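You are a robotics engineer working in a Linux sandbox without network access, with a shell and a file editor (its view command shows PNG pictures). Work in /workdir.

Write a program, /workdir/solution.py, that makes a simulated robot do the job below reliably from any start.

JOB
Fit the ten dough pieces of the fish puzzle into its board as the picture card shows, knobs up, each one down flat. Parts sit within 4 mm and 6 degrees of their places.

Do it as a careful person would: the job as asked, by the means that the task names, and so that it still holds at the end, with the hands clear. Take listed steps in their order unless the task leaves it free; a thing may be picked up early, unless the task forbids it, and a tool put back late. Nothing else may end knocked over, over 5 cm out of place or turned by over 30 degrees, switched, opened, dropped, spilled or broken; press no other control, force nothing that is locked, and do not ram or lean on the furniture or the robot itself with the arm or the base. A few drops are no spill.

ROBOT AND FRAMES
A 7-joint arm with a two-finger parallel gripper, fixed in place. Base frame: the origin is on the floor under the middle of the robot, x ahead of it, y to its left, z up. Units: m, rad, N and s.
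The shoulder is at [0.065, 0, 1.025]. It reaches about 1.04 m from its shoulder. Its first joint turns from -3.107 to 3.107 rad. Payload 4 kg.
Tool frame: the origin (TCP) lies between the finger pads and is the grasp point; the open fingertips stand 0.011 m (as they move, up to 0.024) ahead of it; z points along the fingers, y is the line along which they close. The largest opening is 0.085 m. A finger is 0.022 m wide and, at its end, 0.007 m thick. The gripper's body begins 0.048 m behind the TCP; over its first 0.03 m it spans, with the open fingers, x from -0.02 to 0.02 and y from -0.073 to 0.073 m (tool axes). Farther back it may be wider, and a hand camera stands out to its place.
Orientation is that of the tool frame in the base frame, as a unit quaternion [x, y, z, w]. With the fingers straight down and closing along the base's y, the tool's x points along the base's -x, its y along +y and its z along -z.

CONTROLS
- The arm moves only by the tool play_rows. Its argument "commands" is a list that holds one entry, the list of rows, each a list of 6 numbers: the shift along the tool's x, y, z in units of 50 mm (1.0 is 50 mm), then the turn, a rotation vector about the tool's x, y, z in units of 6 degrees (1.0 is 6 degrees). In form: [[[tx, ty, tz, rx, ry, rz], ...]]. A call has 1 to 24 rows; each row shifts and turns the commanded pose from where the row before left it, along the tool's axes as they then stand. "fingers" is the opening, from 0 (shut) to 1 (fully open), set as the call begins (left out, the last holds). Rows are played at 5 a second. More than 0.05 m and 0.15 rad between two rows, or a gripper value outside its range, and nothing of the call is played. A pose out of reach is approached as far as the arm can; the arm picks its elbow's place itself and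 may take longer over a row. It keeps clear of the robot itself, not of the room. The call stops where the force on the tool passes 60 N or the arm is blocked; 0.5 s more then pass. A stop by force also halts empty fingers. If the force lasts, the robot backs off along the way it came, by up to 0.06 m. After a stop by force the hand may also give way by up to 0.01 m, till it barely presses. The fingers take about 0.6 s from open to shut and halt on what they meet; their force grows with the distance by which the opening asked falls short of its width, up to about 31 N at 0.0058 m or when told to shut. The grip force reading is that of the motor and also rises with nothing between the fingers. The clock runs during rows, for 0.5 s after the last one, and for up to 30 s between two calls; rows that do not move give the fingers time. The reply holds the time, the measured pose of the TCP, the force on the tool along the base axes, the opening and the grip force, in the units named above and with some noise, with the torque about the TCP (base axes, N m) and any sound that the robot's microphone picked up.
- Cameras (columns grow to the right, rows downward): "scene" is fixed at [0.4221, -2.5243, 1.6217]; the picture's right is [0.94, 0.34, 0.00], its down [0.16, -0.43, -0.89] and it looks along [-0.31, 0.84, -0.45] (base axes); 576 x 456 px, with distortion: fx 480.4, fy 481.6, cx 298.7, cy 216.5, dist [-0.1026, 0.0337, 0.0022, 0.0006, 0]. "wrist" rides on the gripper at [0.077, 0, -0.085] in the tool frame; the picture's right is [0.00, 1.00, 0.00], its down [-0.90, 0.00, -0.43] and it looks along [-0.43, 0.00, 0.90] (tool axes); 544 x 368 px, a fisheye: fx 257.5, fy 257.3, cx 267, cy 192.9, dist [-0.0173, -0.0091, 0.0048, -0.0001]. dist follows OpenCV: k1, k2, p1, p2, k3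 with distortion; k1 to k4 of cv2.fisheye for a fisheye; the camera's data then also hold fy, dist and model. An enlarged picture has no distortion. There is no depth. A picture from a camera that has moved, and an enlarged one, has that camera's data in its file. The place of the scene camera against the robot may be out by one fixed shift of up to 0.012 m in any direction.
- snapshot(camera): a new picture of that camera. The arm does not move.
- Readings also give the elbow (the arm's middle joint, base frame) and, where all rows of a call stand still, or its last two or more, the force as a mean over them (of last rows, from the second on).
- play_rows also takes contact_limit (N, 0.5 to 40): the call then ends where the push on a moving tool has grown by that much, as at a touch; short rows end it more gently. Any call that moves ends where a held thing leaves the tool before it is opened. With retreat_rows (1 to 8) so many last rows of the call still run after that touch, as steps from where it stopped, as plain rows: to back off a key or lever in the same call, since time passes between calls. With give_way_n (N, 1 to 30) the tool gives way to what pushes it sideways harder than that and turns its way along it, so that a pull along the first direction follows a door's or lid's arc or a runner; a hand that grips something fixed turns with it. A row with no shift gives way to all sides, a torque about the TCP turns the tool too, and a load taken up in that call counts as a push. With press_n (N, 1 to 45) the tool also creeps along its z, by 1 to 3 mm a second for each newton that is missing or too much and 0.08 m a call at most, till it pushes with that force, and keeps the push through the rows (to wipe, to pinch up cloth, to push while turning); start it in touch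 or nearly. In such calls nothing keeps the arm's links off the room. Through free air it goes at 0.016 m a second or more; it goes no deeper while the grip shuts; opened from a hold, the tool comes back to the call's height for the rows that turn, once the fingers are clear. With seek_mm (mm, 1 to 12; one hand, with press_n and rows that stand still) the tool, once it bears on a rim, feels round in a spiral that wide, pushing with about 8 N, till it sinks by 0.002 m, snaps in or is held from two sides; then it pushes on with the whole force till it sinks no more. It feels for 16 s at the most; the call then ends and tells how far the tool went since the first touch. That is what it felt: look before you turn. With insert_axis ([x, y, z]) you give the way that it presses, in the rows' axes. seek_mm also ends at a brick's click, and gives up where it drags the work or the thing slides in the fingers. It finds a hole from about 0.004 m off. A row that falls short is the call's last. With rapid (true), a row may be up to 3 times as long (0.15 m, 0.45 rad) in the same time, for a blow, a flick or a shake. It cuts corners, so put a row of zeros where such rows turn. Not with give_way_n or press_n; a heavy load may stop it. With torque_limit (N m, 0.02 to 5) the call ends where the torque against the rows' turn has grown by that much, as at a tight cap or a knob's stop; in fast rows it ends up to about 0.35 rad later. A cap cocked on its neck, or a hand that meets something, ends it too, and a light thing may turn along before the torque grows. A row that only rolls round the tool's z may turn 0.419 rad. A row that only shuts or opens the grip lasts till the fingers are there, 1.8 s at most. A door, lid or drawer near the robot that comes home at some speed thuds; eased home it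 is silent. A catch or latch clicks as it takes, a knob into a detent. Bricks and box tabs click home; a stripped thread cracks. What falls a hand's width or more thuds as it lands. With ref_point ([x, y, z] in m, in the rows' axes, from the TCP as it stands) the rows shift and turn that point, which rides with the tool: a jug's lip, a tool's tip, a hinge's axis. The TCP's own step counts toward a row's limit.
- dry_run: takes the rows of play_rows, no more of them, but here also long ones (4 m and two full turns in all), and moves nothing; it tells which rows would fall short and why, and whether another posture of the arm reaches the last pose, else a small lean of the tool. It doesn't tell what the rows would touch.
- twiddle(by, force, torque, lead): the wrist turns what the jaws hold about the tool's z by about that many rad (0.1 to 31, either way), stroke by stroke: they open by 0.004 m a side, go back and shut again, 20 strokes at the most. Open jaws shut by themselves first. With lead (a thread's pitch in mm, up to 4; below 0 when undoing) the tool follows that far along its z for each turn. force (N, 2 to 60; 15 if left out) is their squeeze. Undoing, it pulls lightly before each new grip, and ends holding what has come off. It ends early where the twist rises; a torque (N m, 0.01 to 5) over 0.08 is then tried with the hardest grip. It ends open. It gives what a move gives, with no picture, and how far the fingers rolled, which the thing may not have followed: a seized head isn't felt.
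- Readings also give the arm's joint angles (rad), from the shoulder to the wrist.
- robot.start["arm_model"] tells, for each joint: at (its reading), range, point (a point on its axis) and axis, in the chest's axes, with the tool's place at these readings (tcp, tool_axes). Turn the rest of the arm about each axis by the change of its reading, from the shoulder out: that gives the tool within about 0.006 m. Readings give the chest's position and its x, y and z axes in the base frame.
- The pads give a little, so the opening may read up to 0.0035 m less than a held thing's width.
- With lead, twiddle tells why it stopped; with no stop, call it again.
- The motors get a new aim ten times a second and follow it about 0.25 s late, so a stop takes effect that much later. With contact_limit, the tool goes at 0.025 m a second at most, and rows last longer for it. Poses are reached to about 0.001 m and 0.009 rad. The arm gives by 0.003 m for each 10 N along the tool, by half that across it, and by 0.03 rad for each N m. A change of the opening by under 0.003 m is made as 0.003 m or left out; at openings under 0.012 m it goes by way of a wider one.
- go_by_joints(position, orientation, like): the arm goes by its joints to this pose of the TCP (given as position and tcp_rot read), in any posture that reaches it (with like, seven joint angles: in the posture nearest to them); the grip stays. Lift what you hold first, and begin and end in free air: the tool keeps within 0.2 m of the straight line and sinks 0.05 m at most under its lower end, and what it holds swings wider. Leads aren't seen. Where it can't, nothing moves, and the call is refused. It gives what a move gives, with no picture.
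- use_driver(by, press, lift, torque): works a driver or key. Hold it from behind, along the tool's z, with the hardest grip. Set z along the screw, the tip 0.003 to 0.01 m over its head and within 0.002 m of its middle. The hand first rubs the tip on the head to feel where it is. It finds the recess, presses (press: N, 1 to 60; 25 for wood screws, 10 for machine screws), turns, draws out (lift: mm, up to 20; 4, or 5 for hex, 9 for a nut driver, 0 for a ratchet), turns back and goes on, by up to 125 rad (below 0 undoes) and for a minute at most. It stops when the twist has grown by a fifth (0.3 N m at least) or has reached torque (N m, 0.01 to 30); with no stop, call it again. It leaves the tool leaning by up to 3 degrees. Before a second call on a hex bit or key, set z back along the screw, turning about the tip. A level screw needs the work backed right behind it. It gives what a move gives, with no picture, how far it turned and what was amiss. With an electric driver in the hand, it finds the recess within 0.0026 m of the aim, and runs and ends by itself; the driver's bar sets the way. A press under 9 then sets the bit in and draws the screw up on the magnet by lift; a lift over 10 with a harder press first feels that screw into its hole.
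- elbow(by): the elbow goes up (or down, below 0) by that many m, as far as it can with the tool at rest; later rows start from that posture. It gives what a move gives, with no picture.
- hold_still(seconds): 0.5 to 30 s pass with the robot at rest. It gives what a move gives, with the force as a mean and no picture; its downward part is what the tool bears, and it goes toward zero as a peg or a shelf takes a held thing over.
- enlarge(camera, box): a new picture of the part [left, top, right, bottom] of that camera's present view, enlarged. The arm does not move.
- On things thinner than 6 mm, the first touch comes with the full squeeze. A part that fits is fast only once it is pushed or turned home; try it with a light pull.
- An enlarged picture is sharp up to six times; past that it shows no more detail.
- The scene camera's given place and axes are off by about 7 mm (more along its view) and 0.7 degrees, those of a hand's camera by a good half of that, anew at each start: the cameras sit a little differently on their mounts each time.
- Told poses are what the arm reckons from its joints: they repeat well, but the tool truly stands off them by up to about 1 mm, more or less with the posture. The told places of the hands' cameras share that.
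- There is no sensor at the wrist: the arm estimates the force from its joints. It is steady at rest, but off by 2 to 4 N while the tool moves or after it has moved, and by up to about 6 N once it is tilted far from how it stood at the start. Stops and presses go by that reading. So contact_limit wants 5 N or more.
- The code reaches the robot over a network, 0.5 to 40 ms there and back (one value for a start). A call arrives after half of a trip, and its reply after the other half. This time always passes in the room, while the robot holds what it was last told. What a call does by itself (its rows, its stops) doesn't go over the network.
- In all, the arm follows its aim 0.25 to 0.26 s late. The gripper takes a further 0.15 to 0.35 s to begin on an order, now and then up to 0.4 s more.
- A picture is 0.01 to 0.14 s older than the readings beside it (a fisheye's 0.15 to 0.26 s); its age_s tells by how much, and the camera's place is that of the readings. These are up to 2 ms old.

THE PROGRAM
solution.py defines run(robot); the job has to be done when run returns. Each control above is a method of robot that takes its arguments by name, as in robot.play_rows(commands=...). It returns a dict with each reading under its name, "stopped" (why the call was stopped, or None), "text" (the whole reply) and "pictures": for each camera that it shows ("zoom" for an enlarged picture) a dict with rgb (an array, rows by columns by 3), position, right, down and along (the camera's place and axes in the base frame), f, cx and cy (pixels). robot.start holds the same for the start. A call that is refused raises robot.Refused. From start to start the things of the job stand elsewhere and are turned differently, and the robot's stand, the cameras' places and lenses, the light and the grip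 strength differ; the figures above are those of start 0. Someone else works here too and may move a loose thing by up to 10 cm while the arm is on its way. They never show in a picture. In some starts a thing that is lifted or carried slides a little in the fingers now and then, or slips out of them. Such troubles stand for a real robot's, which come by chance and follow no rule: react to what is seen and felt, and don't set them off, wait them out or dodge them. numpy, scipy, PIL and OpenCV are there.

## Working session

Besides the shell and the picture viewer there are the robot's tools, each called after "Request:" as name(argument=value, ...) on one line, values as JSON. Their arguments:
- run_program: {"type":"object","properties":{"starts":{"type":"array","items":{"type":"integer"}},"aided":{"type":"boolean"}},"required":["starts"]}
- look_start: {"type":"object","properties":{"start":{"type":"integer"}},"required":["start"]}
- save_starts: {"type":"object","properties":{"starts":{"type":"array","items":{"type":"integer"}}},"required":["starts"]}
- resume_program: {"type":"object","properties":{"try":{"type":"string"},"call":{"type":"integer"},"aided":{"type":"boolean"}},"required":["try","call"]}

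Start 0 reads:
t: 0.0
position: [-0.0137, 0.4595, 1.0309]
tcp_rot: [-0.001, 1.0, 0.0, 0.0]
force: [0.0, 0.0, 0.0]
torque: [0.0, 0.0, 0.0]
grip_width: 0.0851
grip_force: 0.0
joint angles: [1.656, 0.394, -0.105, 1.415, 0.04, 1.335, 1.381]
elbow: [0.0521, 0.1611, 1.4139]
chest position: [-0.0001, -0.0001, 1.0247]
chest axes: [[1.0, 0.0004, 0.0], [-0.0004, 1.0, 0.0], [0.0, 0.0, 1.0]]
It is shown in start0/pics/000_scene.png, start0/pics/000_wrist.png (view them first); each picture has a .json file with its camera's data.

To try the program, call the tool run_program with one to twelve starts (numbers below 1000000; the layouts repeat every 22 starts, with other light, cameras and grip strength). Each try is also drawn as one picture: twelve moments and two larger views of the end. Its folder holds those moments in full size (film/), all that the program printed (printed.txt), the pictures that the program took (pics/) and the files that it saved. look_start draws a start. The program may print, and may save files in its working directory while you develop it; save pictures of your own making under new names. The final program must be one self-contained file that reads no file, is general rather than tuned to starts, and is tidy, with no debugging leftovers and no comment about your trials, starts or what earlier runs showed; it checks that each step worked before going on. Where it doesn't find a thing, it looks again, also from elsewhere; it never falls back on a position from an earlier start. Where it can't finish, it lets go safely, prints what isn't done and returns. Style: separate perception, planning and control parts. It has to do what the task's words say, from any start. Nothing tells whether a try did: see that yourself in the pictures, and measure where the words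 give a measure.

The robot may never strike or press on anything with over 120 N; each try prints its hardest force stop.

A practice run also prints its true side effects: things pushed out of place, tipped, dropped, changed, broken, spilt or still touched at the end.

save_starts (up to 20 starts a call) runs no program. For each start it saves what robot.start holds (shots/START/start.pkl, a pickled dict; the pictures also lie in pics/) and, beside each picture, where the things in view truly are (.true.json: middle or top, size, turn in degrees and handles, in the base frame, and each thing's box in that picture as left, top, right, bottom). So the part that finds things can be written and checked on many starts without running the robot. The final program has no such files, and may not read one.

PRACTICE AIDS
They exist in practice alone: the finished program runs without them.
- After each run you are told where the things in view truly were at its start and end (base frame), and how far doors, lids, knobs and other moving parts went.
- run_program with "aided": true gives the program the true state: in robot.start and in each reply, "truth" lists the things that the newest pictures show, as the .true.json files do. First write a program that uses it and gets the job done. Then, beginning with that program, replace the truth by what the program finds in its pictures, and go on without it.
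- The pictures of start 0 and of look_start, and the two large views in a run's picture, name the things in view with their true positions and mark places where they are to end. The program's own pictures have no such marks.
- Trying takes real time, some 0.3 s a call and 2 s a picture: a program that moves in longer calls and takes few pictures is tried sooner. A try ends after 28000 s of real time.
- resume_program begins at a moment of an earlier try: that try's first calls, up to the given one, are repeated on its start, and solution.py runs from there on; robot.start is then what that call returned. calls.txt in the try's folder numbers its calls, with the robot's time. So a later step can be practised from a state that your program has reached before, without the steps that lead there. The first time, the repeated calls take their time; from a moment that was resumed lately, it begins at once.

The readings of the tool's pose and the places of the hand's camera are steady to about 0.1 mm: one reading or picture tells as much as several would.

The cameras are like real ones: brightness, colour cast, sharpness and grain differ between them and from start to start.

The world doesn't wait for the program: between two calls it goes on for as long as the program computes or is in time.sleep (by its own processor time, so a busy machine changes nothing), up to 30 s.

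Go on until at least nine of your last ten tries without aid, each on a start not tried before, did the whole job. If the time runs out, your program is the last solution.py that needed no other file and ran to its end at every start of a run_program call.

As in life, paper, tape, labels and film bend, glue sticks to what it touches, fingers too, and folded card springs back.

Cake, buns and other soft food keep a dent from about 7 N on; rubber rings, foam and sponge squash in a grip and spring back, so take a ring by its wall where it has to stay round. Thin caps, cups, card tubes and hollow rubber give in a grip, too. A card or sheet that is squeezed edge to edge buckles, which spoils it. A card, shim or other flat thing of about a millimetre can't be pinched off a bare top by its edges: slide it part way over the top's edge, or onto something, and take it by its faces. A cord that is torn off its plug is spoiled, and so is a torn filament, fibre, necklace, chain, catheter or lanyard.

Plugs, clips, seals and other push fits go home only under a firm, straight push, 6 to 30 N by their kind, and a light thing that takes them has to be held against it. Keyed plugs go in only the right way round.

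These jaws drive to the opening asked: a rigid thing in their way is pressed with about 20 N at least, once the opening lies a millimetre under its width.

```bash
cd /workdir; ls -laR . | head -50; cat start0/pics/*.json; nproc; free -g; python3 -c "import cv2, scipy, numpy; print(cv2.__version__, scipy.__version__, numpy.__version__)"
```

```text
.:
total 16
drwxr-xr-x  4 agent agent 4096 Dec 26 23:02 .
drwxr-xr-x 22 root  root  4096 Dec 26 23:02 ..
drwxr-xr-x  2 agent agent 4096 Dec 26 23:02 pics
drwxr-xr-x  3 agent agent 4096 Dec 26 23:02 start0

./pics:
total 8
drwxr-xr-x 2 agent agent 4096 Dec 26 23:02 .
drwxr-xr-x 4 agent agent 4096 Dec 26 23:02 ..

./start0:
total 12
drwxr-xr-x 3 agent agent 4096 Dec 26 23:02 .
drwxr-xr-x 4 agent agent 4096 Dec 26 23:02 ..
drwxr-xr-x 2 agent agent 4096 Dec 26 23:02 pics

./start0/pics:
total 640
drwxr-xr-x 2 agent agent   4096 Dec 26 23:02 .
drwxr-xr-x 3 agent agent   4096 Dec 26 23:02 ..
-rw-r--r-- 1 agent agent    276 Jan  1  1970 000_scene.json
-rw-r--r-- 1 agent agent 354094 Jan  1  1970 000_scene.png
-rw-r--r-- 1 agent agent    272 Jan  1  1970 000_wrist.json
-rw-r--r-- 1 agent agent 279318 Jan  1  1970 000_wrist.png
{"position": [0.4221, -2.5243, 1.6217], "right": [0.9389, 0.3441, 0.0], "down": [0.1558, -0.4251, -0.8916], "along": [-0.3068, 0.8372, -0.4527], "f": 480.4, "cx": 298.7, "cy": 216.5, "fy": 481.6, "dist": [-0.1026, 0.0337, 0.0022, 0.0006, 0], "model": "radial", "age_s": 0.126}{"position": [-0.091, 0.4598, 1.1156], "right": [-0.0016, 1.0, 0.0005], "down": [0.9032, 0.0012, 0.4292], "along": [0.4292, 0.0011, -0.9032], "f": 257.5, "cx": 267.0, "cy": 192.9, "fy": 257.3, "dist": [-0.0173, -0.0091, 0.0048, -0.0001], "model": "fisheye", "age_s": 0.24}2
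               total        used        free      shared  buff/cache   available
Mem:               3           0           3           0           0           3
Swap:              0           0           0
4.12.0 1.16.1 2.3.5
```

View /workdir/start0/pics/000_scene.png

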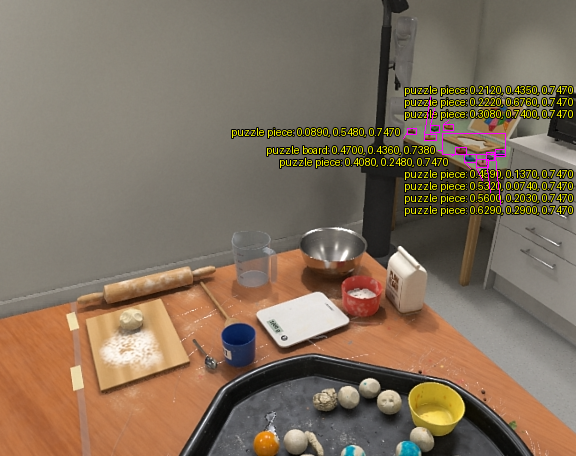

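View /workdir/start0/pics/000_wrist.png

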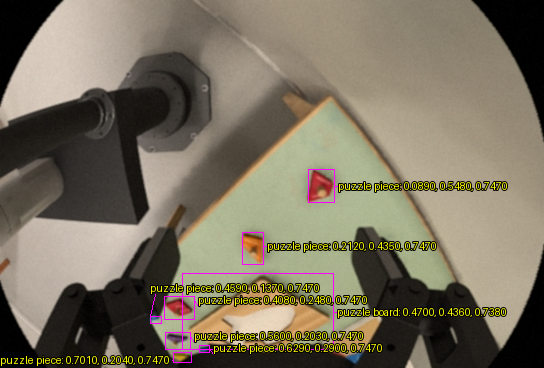

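Request:
save_starts(starts=[0,1,2,3,4,5,6,7,8,9,10,11,12,13,14,15,16,17,18,19])

```text
shots/0: start.pkl, pics/000_scene.true.json, pics/000_wrist.true.json
shots/1: start.pkl, pics/000_scene.true.json, pics/000_wrist.true.json
shots/2: start.pkl, pics/000_scene.true.json, pics/000_wrist.true.json
shots/3: start.pkl, pics/000_scene.true.json, pics/000_wrist.true.json
shots/4: start.pkl, pics/000_scene.true.json, pics/000_wrist.true.json
shots/5: start.pkl, pics/000_scene.true.json, pics/000_wrist.true.json
shots/6: start.pkl, pics/000_scene.true.json, pics/000_wrist.true.json
shots/7: start.pkl, pics/000_scene.true.json, pics/000_wrist.true.json
shots/8: start.pkl, pics/000_scene.true.json, pics/000_wrist.true.json
shots/9: start.pkl, pics/000_scene.true.json, pics/000_wrist.true.json
shots/10: start.pkl, pics/000_scene.true.json, pics/000_wrist.true.json
shots/11: start.pkl, pics/000_scene.true.json, pics/000_wrist.true.json
shots/12: start.pkl, pics/000_scene.true.json, pics/000_wrist.true.json
shots/13: start.pkl, pics/000_scene.true.json, pics/000_wrist.true.json
shots/14: start.pkl, pics/000_scene.true.json, pics/000_wrist.true.json
shots/15: start.pkl, pics/000_scene.true.json, pics/000_wrist.true.json
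shots/16: start.pkl, pics/000_scene.true.json, pics/000_wrist.true.json
shots/17: start.pkl, pics/000_scene.true.json, pics/000_wrist.true.json
shots/18: start.pkl, pics/000_scene.true.json, pics/000_wrist.true.json
shots/19: start.pkl, pics/000_scene.true.json, pics/000_wrist.true.json
```

Request:
look_start(start=1)

```text
t: 0.0
position: [0.2334, 0.3961, 1.0526]
tcp_rot: [0.0, 1.0, 0.0, 0.0]
force: [0.0, 0.0, 0.0]
torque: [0.0, 0.0, 0.0]
grip_width: 0.0851
grip_force: 0.1
joint angles: [1.133, 0.302, -0.03, 1.475, 0.01, 1.365, 1.977]
elbow: [0.118, 0.1109, 1.4272]
chest position: [-0.0001, 0.0002, 1.0247]
chest axes: [[1.0, 0.0, 0.0], [0.0, 1.0, 0.0], [0.0, 0.0, 1.0]]
pictures: runs/002_start1/pics/000_scene.png, runs/002_start1/pics/000_wrist.png
```

```bash
cd /workdir; cat shots/0/pics/000_scene.true.json; echo; cat shots/0/pics/000_wrist.true.json; echo; python3 -c "
import pickle
s=pickle.load(open('shots/0/start.pkl','rb'))
for k,v in s.items():
    if k=='pictures':
        for c,p in v.items(): print(c,{a:(b if a!='rgb' else b.shape) for a,b in p.items()})
    else: print(k,v)
"
```

```text
{"time_s": 0.0, "things": [{"name": "puzzle board", "centre": [0.47, 0.436, 0.738], "size": [0.3, 0.23, 0.017], "yaw": -43.0, "tilt": 0, "foot_top_z": [0.73, 0.747], "box": [442, 133, 505, 154]}, {"name": "puzzle piece", "centre": [0.701, 0.204, 0.747], "size": [0.062, 0.093, 0.034], "yaw": -49.0, "tilt": 0, "foot_top_z": [0.73, 0.764]}, {"name": "puzzle piece", "centre": [0.408, 0.248, 0.747], "size": [0.056, 0.058, 0.034], "yaw": -160.0, "tilt": 0, "foot_top_z": [0.73, 0.764], "box": [455, 147, 466, 154]}, {"name": "puzzle piece", "centre": [0.459, 0.137, 0.747], "size": [0.056, 0.064, 0.034], "yaw": 34.0, "tilt": 0, "foot_top_z": [0.73, 0.764], "box": [464, 154, 476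, 162]}, {"name": "puzzle piece", "centre": [0.308, 0.74, 0.747], "size": [0.056, 0.062, 0.034], "yaw": 21.0, "tilt": 0, "foot_top_z": [0.73, 0.764], "box": [443, 124, 453, 130]}, {"name": "puzzle piece", "centre": [0.532, 0.074, 0.747], "size": [0.056, 0.064, 0.034], "yaw": -75.0, "tilt": 0, "foot_top_z": [0.73, 0.764], "box": [476, 159, 488, 167]}, {"name": "puzzle piece", "centre": [0.222, 0.676, 0.747], "size": [0.047, 0.09, 0.034], "yaw": 166.0, "tilt": 0, "foot_top_z": [0.73, 0.764], "box": [430, 125, 439, 132]}, {"name": "puzzle piece", "centre": [0.56, 0.203, 0.747], "size": [0.05, 0.055, 0.034], "yaw": 51.0, "tilt": 0, "foot_top_z": [0.73, 0.764], "box": [486, 152, 494, 160]}, {"name": "puzzle piece", "centre": [0.212, 0.435, 0.747], "size": [0.044, 0.06, 0.034], "yaw": 80.0, "tilt": 0, "foot_top_z": [0.73, 0.764], "box": [424, 134, 436, 140]}, {"name": "puzzle piece", "centre": [0.629, 0.29, 0.747], "size": [0.066, 0.042, 0.034], "yaw": -131.0, "tilt": 0, "foot_top_z": [0.73, 0.764], "box": [495, 149, 505, 156]}, {"name": "puzzle piece", "centre": [0.089, 0.548, 0.747], "size": [0.054, 0.042, 0.034], "yaw": 162.0, "tilt": 0, "foot_top_z": [0.73, 0.764], "box": [407, 128, 416, 134]}]}
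{"time_s": 0.0, "things": [{"name": "puzzle board", "centre": [0.47, 0.436, 0.738], "size": [0.3, 0.23, 0.017], "yaw": -43.0, "tilt": 0, "foot_top_z": [0.73, 0.747], "box": [182, 273, 333, 349]}, {"name": "puzzle piece", "centre": [0.701, 0.204, 0.747], "size": [0.062, 0.093, 0.034], "yaw": -49.0, "tilt": 0, "foot_top_z": [0.73, 0.764], "box": [173, 352, 191, 362]}, {"name": "puzzle piece", "centre": [0.408, 0.248, 0.747], "size": [0.056, 0.058, 0.034], "yaw": -160.0, "tilt": 0, "foot_top_z": [0.73, 0.764], "box": [164, 296, 194, 319]}, {"name": "puzzle piece", "centre": [0.459, 0.137, 0.747], "size": [0.056, 0.064, 0.034], "yaw": 34.0, "tilt": 0, "foot_top_z": [0.73, 0.764], "box": [150, 316, 161, 323]}, {"name": "puzzle piece", "centre": [0.308, 0.74, 0.747], "size": [0.056, 0.062, 0.034], "yaw": 21.0, "tilt": 0, "foot_top_z": [0.73, 0.764]}, {"name": "puzzle piece", "centre": [0.532, 0.074, 0.747], "size": [0.056, 0.064, 0.034], "yaw": -75.0, "tilt": 0, "foot_top_z": [0.73, 0.764]}, {"name": "puzzle piece", "centre": [0.222, 0.676, 0.747], "size": [0.047, 0.09, 0.034], "yaw": 166.0, "tilt": 0, "foot_top_z": [0.73, 0.764]}, {"name": "puzzle piece", "centre": [0.56, 0.203, 0.747], "size": [0.05, 0.055, 0.034], "yaw": 51.0, "tilt": 0, "foot_top_z": [0.73, 0.764], "box": [165, 332, 190, 349]}, {"name": "puzzle piece", "centre": [0.212, 0.435, 0.747], "size": [0.044, 0.06, 0.034], "yaw": 80.0, "tilt": 0, "foot_top_z": [0.73, 0.764], "box": [242, 232, 263, 264]}, {"name": "puzzle piece", "centre": [0.629, 0.29, 0.747], "size": [0.066, 0.042, 0.034], "yaw": -131.0, "tilt": 0, "foot_top_z": [0.73, 0.764], "box": [199, 345, 209, 352]}, {"name": "puzzle piece", "centre": [0.089, 0.548, 0.747], "size": [0.054, 0.042, 0.034], "yaw": 162.0, "tilt": 0, "foot_top_z": [0.73, 0.764],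 "box": [308, 169, 334, 202]}]}
stopped None
text t: 0.0
position: [-0.0137, 0.4595, 1.0309]
tcp_rot: [-0.001, 1.0, 0.0, 0.0]
force: [0.0, 0.0, 0.0]
torque: [0.0, 0.0, 0.0]
grip_width: 0.0851
grip_force: 0.0
joint angles: [1.656, 0.394, -0.105, 1.415, 0.04, 1.335, 1.381]
elbow: [0.0521, 0.1611, 1.4139]
chest position: [-0.0001, -0.0001, 1.0247]
chest axes: [[1.0, 0.0004, 0.0], [-0.0004, 1.0, 0.0], [0.0, 0.0, 1.0]]
t 0.0
position [-0.0137, 0.4595, 1.0309]
tcp_rot [-0.001, 1.0, 0.0, 0.0]
force [0.0, 0.0, 0.0]
torque [0.0, 0.0, 0.0]
grip_width 0.0851
grip_force 0.0
joint angles [1.656, 0.394, -0.105, 1.415, 0.04, 1.335, 1.381]
elbow [0.0521, 0.1611, 1.4139]
chest position [-0.0001, -0.0001, 1.0247]
chest axes [[1.0, 0.0004, 0.0], [-0.0004, 1.0, 0.0], [0.0, 0.0, 1.0]]
scene {'position': array([ 0.4221, -2.5243,  1.6217]), 'right': array([0.9389, 0.3441, 0.    ]), 'down': array([ 0.1558, -0.4251, -0.8916]), 'along': array([-0.3068,  0.8372, -0.4527]), 'f': 480.4, 'cx': 298.7, 'cy': 216.5, 'fy': 481.6, 'dist': array([-0.1026,  0.0337,  0.0022,  0.0006,  0.    ]), 'model': 'radial', 'age_s': 0.126, 'rgb': (456, 576, 3)}
wrist {'position': array([-0.091 ,  0.4598,  1.1156]), 'right': array([-1.6e-03,  1.0e+00,  5.0e-04]), 'down': array([0.9032, 0.0012, 0.4292]), 'along': array([ 0.4292,  0.0011, -0.9032]), 'f': 257.5, 'cx': 267.0, 'cy': 192.9, 'fy': 257.3, 'dist': array([-0.0173, -0.0091,  0.0048, -0.0001]), 'model': 'fisheye', 'age_s': 0.24, 'rgb': (368, 544, 3)}
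arm_model {'at': [1.65684, 0.39375, -0.10437, 1.41494, 0.04049, 1.33448, 1.38003], 'range': [[-3.05433, 3.05433], [-2.19911, 2.19911], [-3.05433, 3.05433], [0.03491, 2.53073], [-3.05433, 3.05433], [-2.04204, 2.04204], [-3.05433, 3.05433]], 'point': [[0.06, 0.0, -0.1284], [0.0654, 0.0005, 0.0], [0.0648, 0.0814, 0.1943], [0.0516, 0.1607, 0.3888], [0.0066, 0.3584, 0.3404], [-0.0132, 0.4595, 0.3157], [-0.0135, 0.4596, 0.1482]], 'axis': [[0.0, 0.0, 1.0], [-0.9963, -0.0859, 0.0], [0.0329, -0.3822, -0.9235], [-0.9826, -0.1813, 0.04], [0.1856, -0.9545, 0.2335], [-0.9816, -0.1907, 0.0007], [0.0008, -0.0004, 1.0]], 'slides': [False, False, False, False, False, False, False], 'tcp': [-0.0136, 0.4596, 0.0062], 'tool_axes': [[-1.0, -0.0012, 0.0008], [-0.0012, 1.0, 0.0004], [-0.0008, 0.0004, -1.0]]}
```

```bash
cd /workdir; python3 -c "
import pickle, numpy as np, cv2
W=[];S=[]
for i in range(20):
    s=pickle.load(open(f'shots/{i}/start.pkl','rb'))
    w=s['pictures']['wrist']['rgb']; c=s['pictures']['scene']['rgb']
    print(i,w.shape,c.shape,np.round(s['position'],3),np.round(s['tcp_rot'],3),s['pictures']['scene']['position'],s['pictures']['scene']['f'],s['pictures']['wrist']['f'], s['pictures']['wrist']['model'], s['chest position'] if 'chest position' in s else '')
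    W.append(cv2.resize(w,(408,276)));S.append(cv2.resize(c,(408,323)))
for n,L in (('w',W),('s',S)):
    m=np.vstack([np.hstack(L[r*4:r*4+4]) for r in range(5)])
    cv2.imwrite(f'pics/all_{n}.png',m[...,::-1])
"
```

```text
0 (368, 544, 3) (456, 576, 3) [-0.014  0.46   1.031] [-0.001  1.     0.     0.   ] [ 0.4221 -2.5243  1.6217] 480.4 257.5 fisheye [-0.0001, -0.0001, 1.0247]
1 (368, 544, 3) (456, 576, 3) [0.233 0.396 1.053] [0. 1. 0. 0.] [ 0.2718 -2.5453  1.7501] 517.9 257.5 fisheye [-0.0001, 0.0002, 1.0247]
2 (368, 544, 3) (456, 576, 3) [0.318 0.394 0.996] [0. 1. 0. 0.] [ 0.4237 -2.6205  1.5264] 499.2 257.5 fisheye [0.0001, -0.0002, 1.0248]
3 (368, 544, 3) (456, 576, 3) [0.08  0.368 1.073] [ 0.     1.     0.    -0.001] [ 0.447  -2.502   1.6477] 479.6 257.5 fisheye [0.0, 0.0001, 1.0249]
4 (368, 544, 3) (456, 576, 3) [0.188 0.419 1.042] [0. 1. 0. 0.] [ 0.22   -2.6662  1.5315] 546.6 257.5 fisheye [0.0, 0.0001, 1.0247]
5 (368, 544, 3) (456, 576, 3) [0.289 0.33  1.028] [0.    1.    0.001 0.   ] [ 0.9188 -1.3742  2.2233] 295.7 257.5 fisheye [0.0001, -0.0001, 1.0248]
6 (368, 544, 3) (456, 576, 3) [0.361 0.284 1.003] [-0.001  1.     0.     0.   ] [ 0.7414 -2.0805  2.3047] 411.2 257.5 fisheye [0.0, 0.0, 1.0248]
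7 (368, 544, 3) (456, 576, 3) [0.249 0.43  0.993] [0. 1. 0. 0.] [ 0.4624 -1.757   2.2345] 349.3 257.5 fisheye [-0.0002, -0.0002, 1.0249]
8 (368, 544, 3) (456, 576, 3) [0.019 0.376 0.992] [ 0.     1.    -0.001  0.   ] [ 0.0175 -2.7563  1.2589] 575.5 257.5 fisheye [-0.0001, -0.0, 1.0246]
9 (368, 544, 3) (456, 576, 3) [0.117 0.419 1.067] [0. 1. 0. 0.] [ 0.4069 -2.3589  2.0293] 456.8 257.5 fisheye [0.0001, -0.0001, 1.0248]
10 (368, 544, 3) (456, 576, 3) [0.331 0.293 1.02 ] [0. 1. 0. 0.] [ 0.5122 -1.8484  2.1228] 362.6 257.5 fisheye [-0.0, -0.0001, 1.0247]
11 (368, 544, 3) (456, 576, 3) [0.502 0.208 0.972] [-0.001  1.     0.001  0.001] [ 0.7818 -2.2057  2.0893] 433.0 257.5 fisheye [-0.0, -0.0001, 1.0248]
12 (368, 544, 3) (456, 576, 3) [0.405 0.16  1.028] [-0.004  1.    -0.001  0.   ] [ 1.4163 -0.8441  2.2117] 299.3 257.5 fisheye [-0.0001, 0.0001, 1.0248]
13 (368, 544, 3) (456, 576, 3) [0.477 0.26  1.03 ] [-0.001  1.     0.     0.   ] [ 0.2729 -2.6015  1.5132] 539.0 257.5 fisheye [0.0, -0.0001, 1.0249]
14 (368, 544, 3) (456, 576, 3) [0.424 0.204 0.979] [ 0.     1.     0.    -0.001] [ 0.233  -2.2718  2.1981] 407.0 257.5 fisheye [-0.0001, -0.0001, 1.0248]
15 (368, 544, 3) (456, 576, 3) [0.326 0.283 0.995] [0.    1.    0.001 0.001] [ 0.4573 -2.1241  2.2961] 406.3 257.5 fisheye [0.0, 0.0001, 1.0248]
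16 (368, 544, 3) (456, 576, 3) [0.195 0.417 1.044] [0. 1. 0. 0.] [ 0.5885 -1.7902  2.1829] 337.8 257.5 fisheye [0.0, -0.0, 1.0247]
17 (368, 544, 3) (456, 576, 3) [0.33  0.32  1.047] [0. 1. 0. 0.] [ 0.8177 -2.2158  2.0041] 397.2 257.5 fisheye [0.0, 0.0002, 1.0249]
18 (368, 544, 3) (456, 576, 3) [0.401 0.136 1.073] [0.    1.    0.001 0.001] [-0.0505 -2.3747  1.2528] 455.3 257.5 fisheye [0.0001, 0.0001, 1.025]
19 (368, 544, 3) (456, 576, 3) [0.176 0.425 1.073] [0. 1. 0. 0.] [ 0.2673 -2.6973  1.3771] 519.1 257.5 fisheye [0.0001, -0.0, 1.0248]
```

View /workdir/pics/all_w.png

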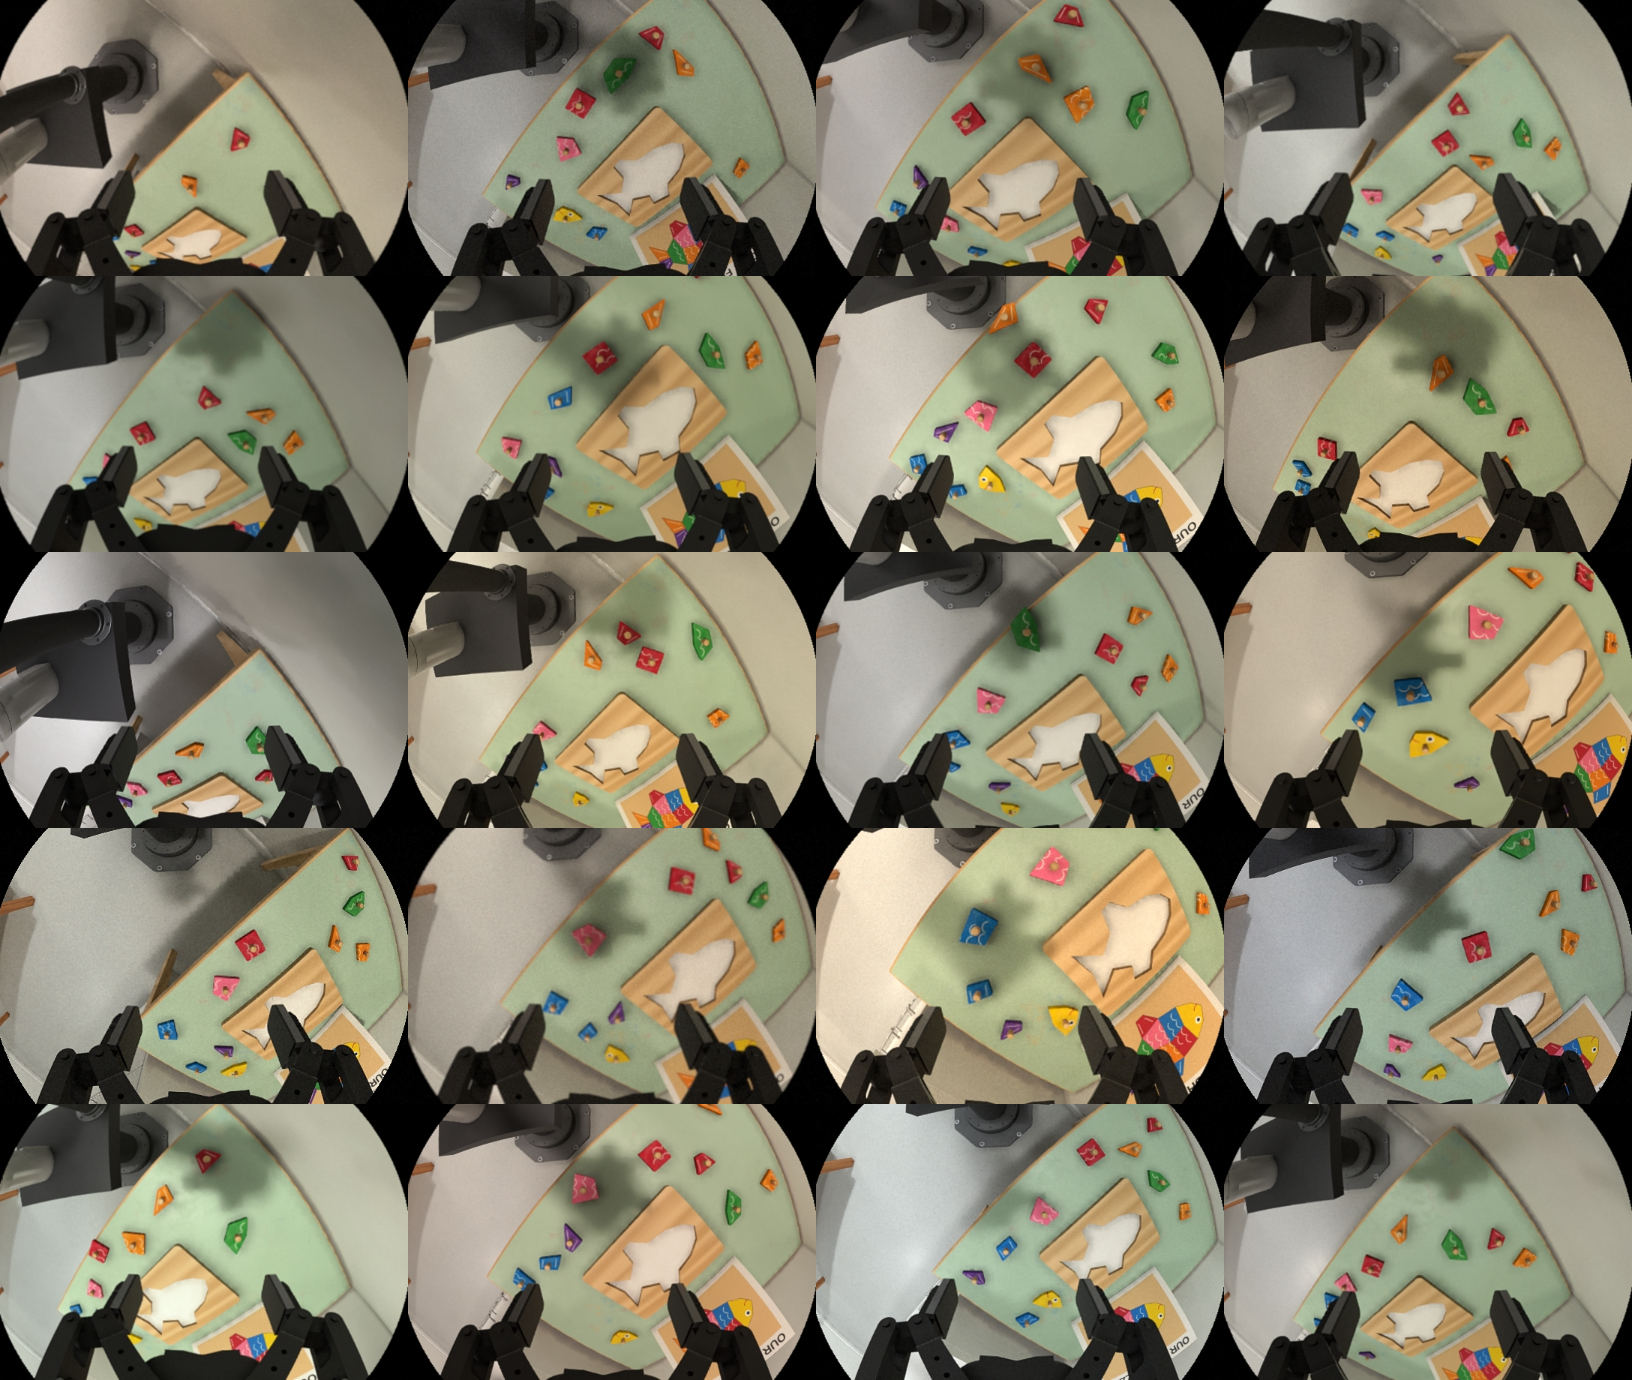

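View /workdir/pics/all_s.png

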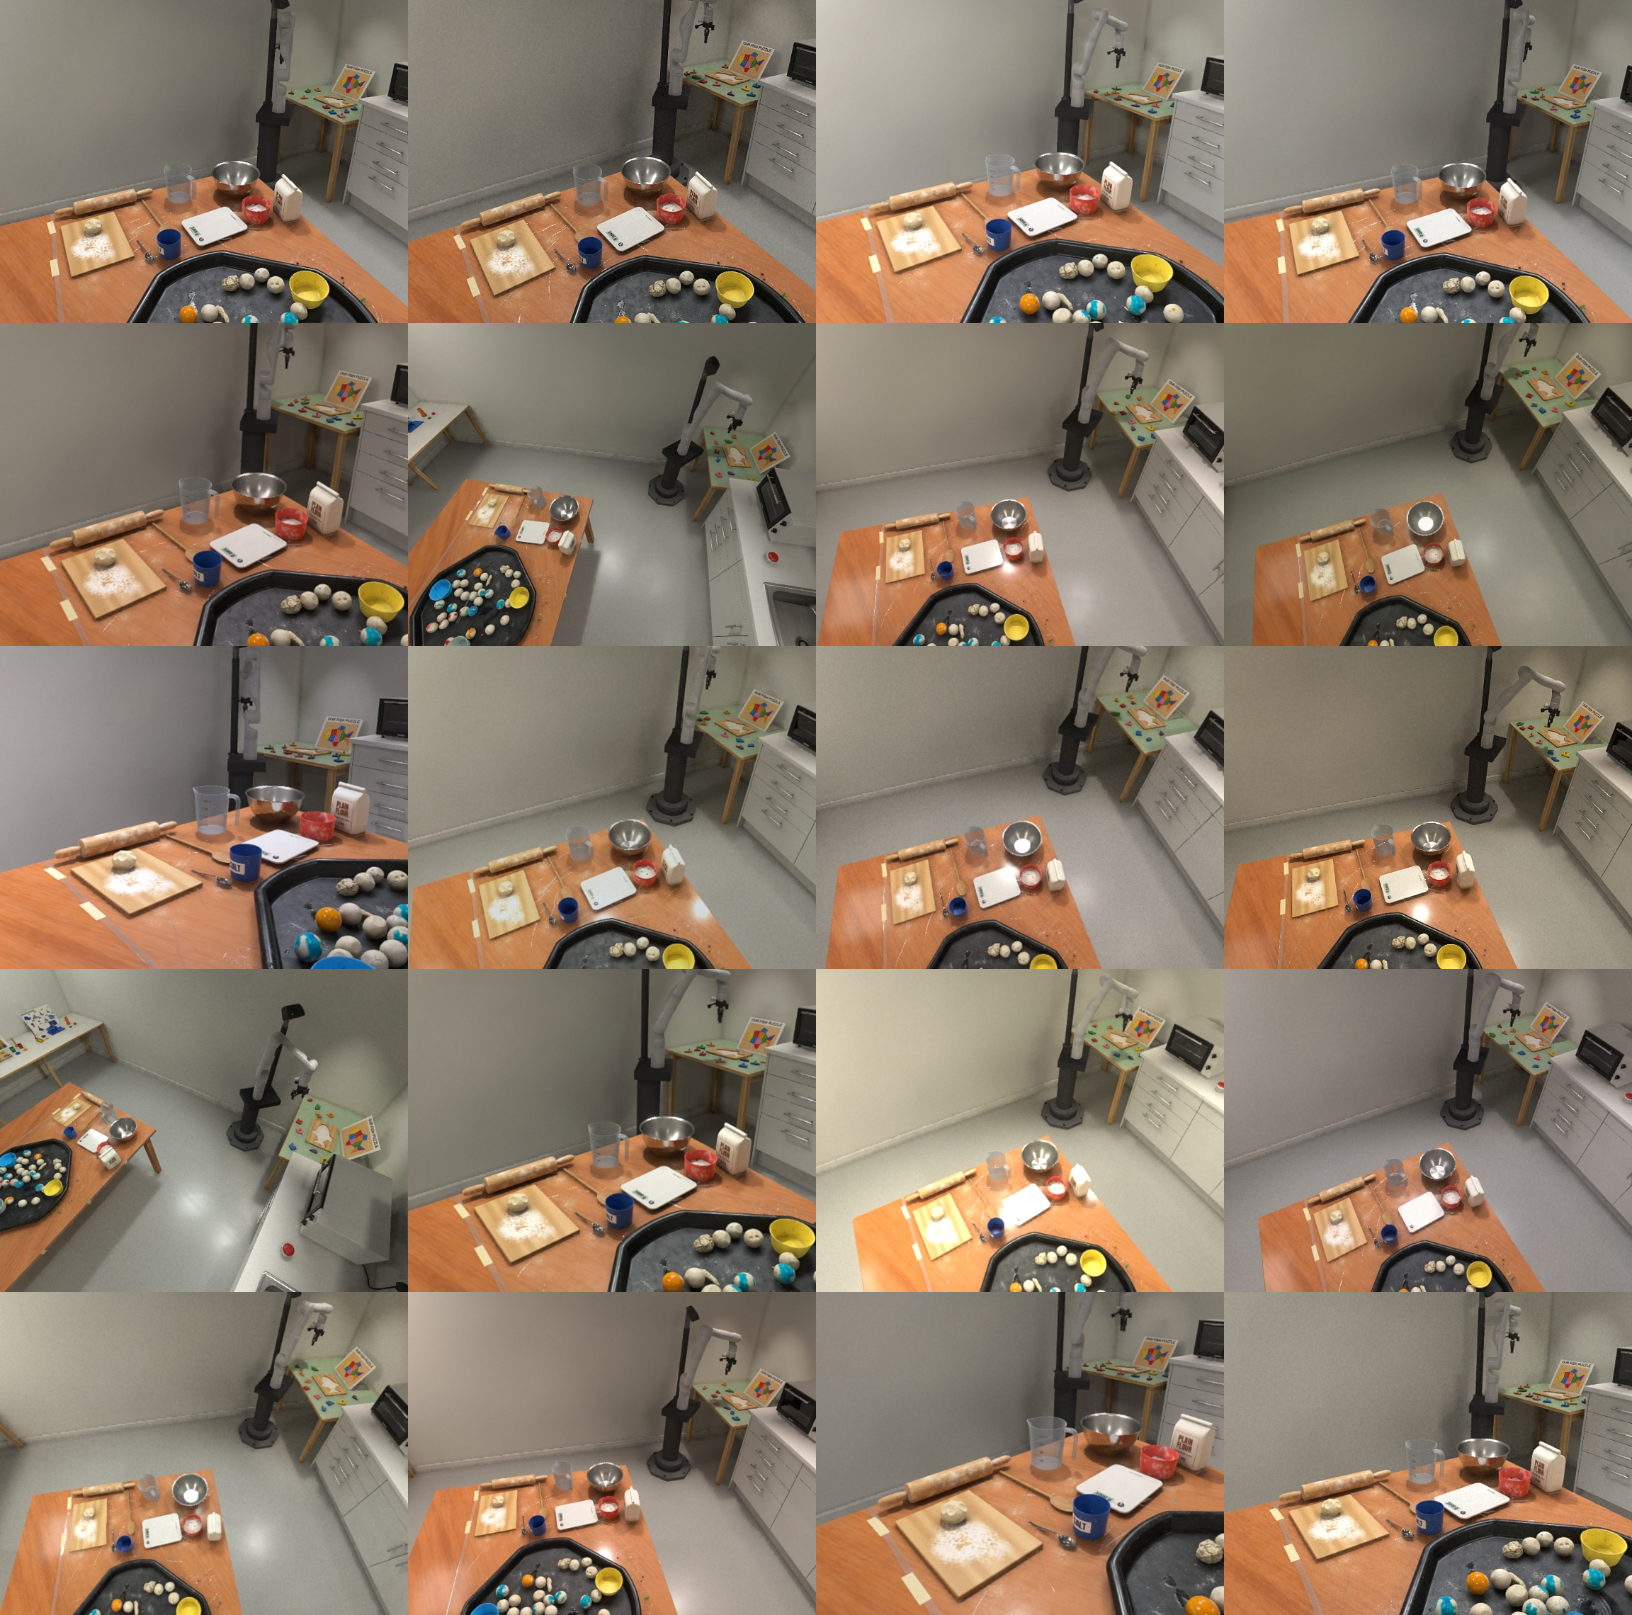

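```bash
cd /workdir; python3 -c "
import json, numpy as np
for i in range(20):
    T=json.load(open(f'shots/{i}/pics/000_scene.true.json'))['things']+json.load(open(f'shots/{i}/pics/000_wrist.true.json'))['things']
    seen=set();L=[]
    for t in T:
        k=tuple(t['centre'])
        if k not in seen: seen.add(k);L.append(t)
    b=[t for t in L if t['name']=='puzzle board']
    print(i,len(L),set(t['name'] for t in L),[(x['centre'],x['size'],x['yaw']) for x in b])
    if b:
        b=b[0];a=np.radians(b['yaw']);R=np.array([[np.cos(a),np.sin(a)],[-np.sin(a),np.cos(a)]])
        print('   ',[ (tuple(int(v) for v in np.round(1000*R@(np.array(t['centre'][:2])-b['centre'][:2]))),tuple(int(v*1000) for v in t['size'])) for t in L if t['name']!='puzzle board'])
"
```

```text
0 11 {'puzzle board', 'puzzle piece'} [([0.47, 0.436, 0.738], [0.3, 0.23, 0.017], -43.0)]
    [((327, -12), (62, 93, 34)), ((83, -180), (56, 58, 34)), ((196, -226), (56, 64, 34)), ((-326, 112), (56, 62, 34)), ((292, -222), (56, 64, 34)), ((-345, 6), (47, 90, 34)), ((225, -109), (50, 55, 34)), ((-188, -177), (44, 60, 34)), ((216, 2), (66, 42, 34)), ((-355, -178), (54, 42, 34))]
1 11 {'puzzle board', 'puzzle piece'} [([0.439, 0.486, 0.738], [0.3, 0.23, 0.017], -40.0)]
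    [((250, -84), (62, 93, 34)), ((-47, -242), (56, 58, 34)), ((262, 40), (56, 64, 34)), ((-201, 226), (56, 62, 34)), ((57, -202), (56, 64, 34)), ((-146, -222), (47, 90, 34)), ((261, -267), (50, 55, 34)), ((-259, -133), (44, 60, 34)), ((358, -155), (66, 42, 34)), ((-255, -215), (54, 42, 34))]
2 11 {'puzzle board', 'puzzle piece'} [([0.529, 0.396, 0.738], [0.3, 0.23, 0.017], -45.0)]
    [((250, 239), (62, 93, 34)), ((-64, -190), (56, 58, 34)), ((310, -185), (56, 64, 34)), ((-240, -63), (56, 62, 34)), ((218, -41), (56, 64, 34)), ((-334, 37), (47, 90, 34)), ((144, -192), (50, 55, 34)), ((-216, -167), (44, 60, 34)), ((269, 97), (66, 42, 34)), ((-337, -197), (54, 42, 34))]
3 11 {'puzzle board', 'puzzle piece'} [([0.448, 0.428, 0.738], [0.3, 0.23, 0.017], -43.0)]
    [((327, -6), (62, 93, 34)), ((-171, -173), (56, 58, 34)), ((288, -168), (56, 64, 34)), ((-379, 71), (56, 62, 34)), ((86, -200), (56, 64, 34)), ((-325, -42), (47, 90, 34)), ((199, 183), (50, 55, 34)), ((-205, -71), (44, 60, 34)), ((212, -68), (66, 42, 34)), ((-255, -219), (54, 42, 34))]
4 11 {'puzzle board', 'puzzle piece'} [([0.527, 0.379, 0.738], [0.3, 0.23, 0.017], -49.0)]
    [((261, 52), (62, 93, 34)), ((-51, -206), (56, 58, 34)), ((235, -200), (56, 64, 34)), ((-321, 74), (56, 62, 34)), ((105, -201), (56, 64, 34)), ((-226, -26), (47, 90, 34)), ((362, -129), (50, 55, 34)), ((-300, -61), (44, 60, 34)), ((222, -119), (66, 42, 34)), ((-226, -172), (54, 42, 34))]
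5 11 {'puzzle board', 'puzzle piece'} [([0.409, 0.431, 0.738], [0.3, 0.23, 0.017], -39.0)]
    [((304, 66), (62, 93, 34)), ((-43, -190), (56, 58, 34)), ((351, -101), (56, 64, 34)), ((-299, 71), (56, 62, 34)), ((270, -242), (56, 64, 34)), ((-210, -20), (47, 90, 34)), ((241, -119), (50, 55, 34)), ((-183, -163), (44, 60, 34)), ((75, -202), (66, 42, 34)), ((-342, -172), (54, 42, 34))]
6 11 {'puzzle board', 'puzzle piece'} [([0.491, 0.424, 0.738], [0.3, 0.23, 0.017], -43.0)]
    [((231, -65), (62, 93, 34)), ((-48, -192), (56, 58, 34)), ((328, -227), (56, 64, 34)), ((-231, 101), (56, 62, 34)), ((98, -193), (56, 64, 34)), ((-295, 1), (47, 90, 34)), ((185, -227), (50, 55, 34)), ((-65, -288), (44, 60, 34)), ((327, -104), (66, 42, 34)), ((-211, -183), (54, 42, 34))]
7 10 {'puzzle board', 'puzzle piece'} [([0.517, 0.386, 0.738], [0.3, 0.23, 0.017], -45.0)]
    [((264, 98), (62, 93, 34)), ((49, -205), (56, 58, 34)), ((255, -197), (56, 64, 34)), ((-207, 135), (56, 62, 34)), ((281, -75), (56, 64, 34)), ((-272, -52), (47, 90, 34)), ((-250, -146), (44, 60, 34)), ((173, -229), (66, 42, 34)), ((-304, 64), (54, 42, 34))]
8 11 {'puzzle board', 'puzzle piece'} [([0.504, 0.394, 0.738], [0.3, 0.23, 0.017], -48.0)]
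    [((241, 139), (62, 93, 34)), ((-29, -186), (56, 58, 34)), ((371, -117), (56, 64, 34)), ((-277, 155), (56, 62, 34)), ((93, -213), (56, 64, 34)), ((-272, -132), (47, 90, 34)), ((196, -193), (50, 55, 34)), ((-144, -227), (44, 60, 34)), ((251, 27), (66, 42, 34)), ((-225, -8), (54, 42, 34))]
9 11 {'puzzle board', 'puzzle piece'} [([0.407, 0.435, 0.738], [0.3, 0.23, 0.017], -41.0)]
    [((267, 71), (62, 93, 34)), ((-246, -116), (56, 58, 34)), ((202, -141), (56, 64, 34)), ((-270, 146), (56, 62, 34)), ((81, -195), (56, 64, 34)), ((-365, -59), (47, 90, 34)), ((293, -225), (50, 55, 34)), ((-172, -217), (44, 60, 34)), ((307, -121), (66, 42, 34)), ((-253, -196), (54, 42, 34))]
10 11 {'puzzle board', 'puzzle piece'} [([0.558, 0.403, 0.738], [0.3, 0.23, 0.017], -46.0)]
    [((300, 133), (62, 93, 34)), ((-227, -114), (56, 58, 34)), ((179, -191), (56, 64, 34)), ((-347, 46), (56, 62, 34)), ((37, -198), (56, 64, 34)), ((-120, -254), (47, 90, 34)), ((227, 7), (50, 55, 34)), ((-335, -121), (44, 60, 34)), ((272, -144), (66, 42, 34)), ((-249, 11), (54, 42, 34))]
11 11 {'puzzle board', 'puzzle piece'} [([0.561, 0.472, 0.738], [0.3, 0.23, 0.017], -40.0)]
    [((263, -125), (62, 93, 34)), ((-244, -117), (56, 58, 34)), ((190, -219), (56, 64, 34)), ((-224, 60), (56, 62, 34)), ((18, -202), (56, 64, 34)), ((-343, -179), (47, 90, 34)), ((304, 58), (50, 55, 34)), ((-113, -211), (44, 60, 34)), ((297, -257), (66, 42, 34)), ((-250, -210), (54, 42, 34))]
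12 11 {'puzzle board', 'puzzle piece'} [([0.627, 0.392, 0.738], [0.3, 0.23, 0.017], -44.0)]
    [((254, 78), (62, 93, 34)), ((-41, -221), (56, 58, 34)), ((261, -200), (56, 64, 34)), ((-280, 29), (56, 62, 34)), ((67, -191), (56, 64, 34)), ((-324, -105), (47, 90, 34)), ((212, -29), (50, 55, 34)), ((-217, -78), (44, 60, 34)), ((323, -34), (66, 42, 34)), ((-380, -197), (54, 42, 34))]
13 11 {'puzzle board', 'puzzle piece'} [([0.589, 0.47, 0.738], [0.3, 0.23, 0.017], -43.0)]
    [((323, 40), (62, 93, 34)), ((-109, -190), (56, 58, 34)), ((287, -195), (56, 64, 34)), ((-274, 99), (56, 62, 34)), ((104, -241), (56, 64, 34)), ((-264, -31), (47, 90, 34)), ((204, -69), (50, 55, 34)), ((-238, -218), (44, 60, 34)), ((301, -78), (66, 42, 34)), ((-229, -123), (54, 42, 34))]
14 12 {'picture card', 'puzzle board', 'puzzle piece'} [([0.426, 0.437, 0.738], [0.3, 0.23, 0.017], -44.0)]
    [((218, 44), (62, 93, 34)), ((-112, -230), (56, 58, 34)), ((198, -215), (56, 64, 34)), ((-240, 92), (56, 62, 34)), ((35, -198), (56, 64, 34)), ((-242, -157), (47, 90, 34)), ((325, -21), (50, 55, 34)), ((-263, -255), (44, 60, 34)), ((295, -137), (66, 42, 34)), ((-340, -34), (54, 42, 34)), ((76, 239), (340, 188, 257))]
15 11 {'puzzle board', 'puzzle piece'} [([0.547, 0.476, 0.738], [0.3, 0.23, 0.017], -48.0)]
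    [((254, 47), (62, 93, 34)), ((-56, -204), (56, 58, 34)), ((121, -217), (56, 64, 34)), ((-242, -66), (56, 62, 34)), ((241, -121), (56, 64, 34)), ((-254, -307), (47, 90, 34)), ((342, -52), (50, 55, 34)), ((-236, -178), (44, 60, 34)), ((336, -217), (66, 42, 34)), ((-376, -149), (54, 42, 34))]
16 11 {'puzzle board', 'puzzle piece'} [([0.477, 0.336, 0.738], [0.3, 0.23, 0.017], -45.0)]
    [((252, 4), (62, 93, 34)), ((17, -247), (56, 58, 34)), ((241, -121), (56, 64, 34)), ((-76, -186), (56, 62, 34)), ((142, -193), (56, 64, 34)), ((-256, -34), (47, 90, 34)), ((207, 162), (50, 55, 34)), ((-195, -208), (44, 60, 34)), ((299, -207), (66, 42, 34)), ((-327, -199), (54, 42, 34))]
17 11 {'puzzle board', 'puzzle piece'} [([0.476, 0.441, 0.738], [0.3, 0.23, 0.017], -40.0)]
    [((259, 124), (62, 93, 34)), ((-172, -174), (56, 58, 34)), ((270, -227), (56, 64, 34)), ((-382, 90), (56, 62, 34)), ((-27, -238), (56, 64, 34)), ((-234, 49), (47, 90, 34)), ((84, -196), (50, 55, 34)), ((-357, -167), (44, 60, 34)), ((167, -196), (66, 42, 34)), ((-245, -88), (54, 42, 34))]
18 11 {'puzzle board', 'puzzle piece'} [([0.519, 0.375, 0.738], [0.3, 0.23, 0.017], -44.0)]
    [((225, 19), (62, 93, 34)), ((-118, -213), (56, 58, 34)), ((332, 32), (56, 64, 34)), ((-286, 120), (56, 62, 34)), ((65, -183), (56, 64, 34)), ((-235, -32), (47, 90, 34)), ((316, -189), (50, 55, 34)), ((-214, -157), (44, 60, 34)), ((191, -186), (66, 42, 34)), ((-330, -156), (54, 42, 34))]
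19 11 {'puzzle board', 'puzzle piece'} [([0.552, 0.39, 0.738], [0.3, 0.23, 0.017], -44.0)]
    [((249, -124), (62, 93, 34)), ((-82, -219), (56, 58, 34)), ((121, -239), (56, 64, 34)), ((-376, 64), (56, 62, 34)), ((25, -240), (56, 64, 34)), ((-261, -106), (47, 90, 34)), ((285, 0), (50, 55, 34)), ((-211, -225), (44, 60, 34)), ((278, -224), (66, 42, 34)), ((-345, -46), (54, 42, 34))]
```

```bash
cd /workdir; cat shots/14/pics/000_*.true.json | python3 -c "
import sys,re
s=sys.stdin.read()
print(re.findall(r'\{\"name\": \"picture card.*?\}',s))"
cat > solution.py <<'EOF'
import numpy as np, pickle, time
from scipy.spatial.transform import Rotation as Rot

def down(yaw, tilt=0.0):
    # yaw: direction in which the camera looks out (tool -x)
    x=-np.array([np.cos(yaw),np.sin(yaw),0]); z=np.array([0,0,-1.]); y=np.cross(z,x)
    return Rot.from_matrix(np.c_[x,y,z])*Rot.from_rotvec([0,tilt,0])

def run(robot):
    st={'r':robot.start}
    log=[]
    def go(p,R,fingers=None):
        r=st['r']; p0=np.array(r['position']); R0=Rot.from_quat(r['tcp_rot'])
        d=np.array(p)-p0; rv=(R0.inv()*R).as_rotvec()
        n=int(max(1,np.ceil(np.linalg.norm(d)/0.04),np.ceil(np.linalg.norm(rv)/0.14)))
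        rows=[]
        for i in range(n):
            Ri=R0*Rot.from_rotvec(rv*i/n)
            rows.append(list(Ri.inv().apply(d/n)/0.05)+list(np.degrees(rv/n)/6))
        for k in range(0,n,24):
            t=time.time()
            kw={} if fingers is None else {'fingers':fingers}
            r=robot.play_rows(commands=[[ [float(v) for v in x] for x in rows[k:k+24]]],**kw)
        st['r']=r
        print('go',np.round(p,4),'err',np.round(np.array(r['position'])-p,4),np.round((Rot.from_quat(r['tcp_rot']).inv()*R).as_rotvec(),4),list(r['pictures']),round(time.time()-t,2))
        print(r['text'])
        log.append(r)
        return r
    def zoom(box):
        r=robot.enlarge(camera='wrist',box=box); log.append(r)
        print('zoom',box,r['text'],{k:(v if k!='rgb' else v.shape) for k,v in r['pictures']['zoom'].items()})
    T=robot.start['truth']
    print(T)
    things=T if isinstance(T,list) else T['things']
    b=[t for t in things if t['name']=='puzzle board'][0]
    c=np.array(b['centre']); a=np.radians(b['yaw'])
    ex=np.array([np.cos(a),np.sin(a),0]); ey=np.array([-np.sin(a),np.cos(a),0]); up=np.array([0,0,1.])
    yaw=a+np.pi/2
    go(c-0.12*ey+0.35*up,down(yaw))
    r=robot.snapshot(camera='wrist'); log.append(r)
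    zoom([150,100,400,270])
    go(c-0.05*ey+0.15*up,down(yaw))
    zoom([100,50,440,280])
    go(c+0.02*ey+0.15*up,down(yaw,0.3))
    zoom([100,50,440,280])
    go(c-0.0*ey+0.17*up,down(yaw,-0.6))
    zoom([130,50,400,250])
    go(c-0.15*ey+0.25*up,down(yaw))
    go(c-0.15*ey+0.25*ex+0.2*up,down(yaw))
    zoom([100,30,440,260])
    go(c-0.15*ey-0.25*ex+0.2*up,down(yaw))
    zoom([100,30,440,260])
    pickle.dump(log,open('log.pkl','wb'))
EOF
```

```text
['{"name": "picture card", "centre": [0.647, 0.556, 0.858], "size": [0.34, 0.188, 0.257], "yaw": -43.0, "tilt": 0, "foot_top_z": [0.73, 0.987], "box": [433, 52, 495, 112]}', '{"name": "picture card", "centre": [0.647, 0.556, 0.858], "size": [0.34, 0.188, 0.257], "yaw": -43.0, "tilt": 0, "foot_top_z": [0.73, 0.987], "box": [328, 163, 551, 432]}']
```

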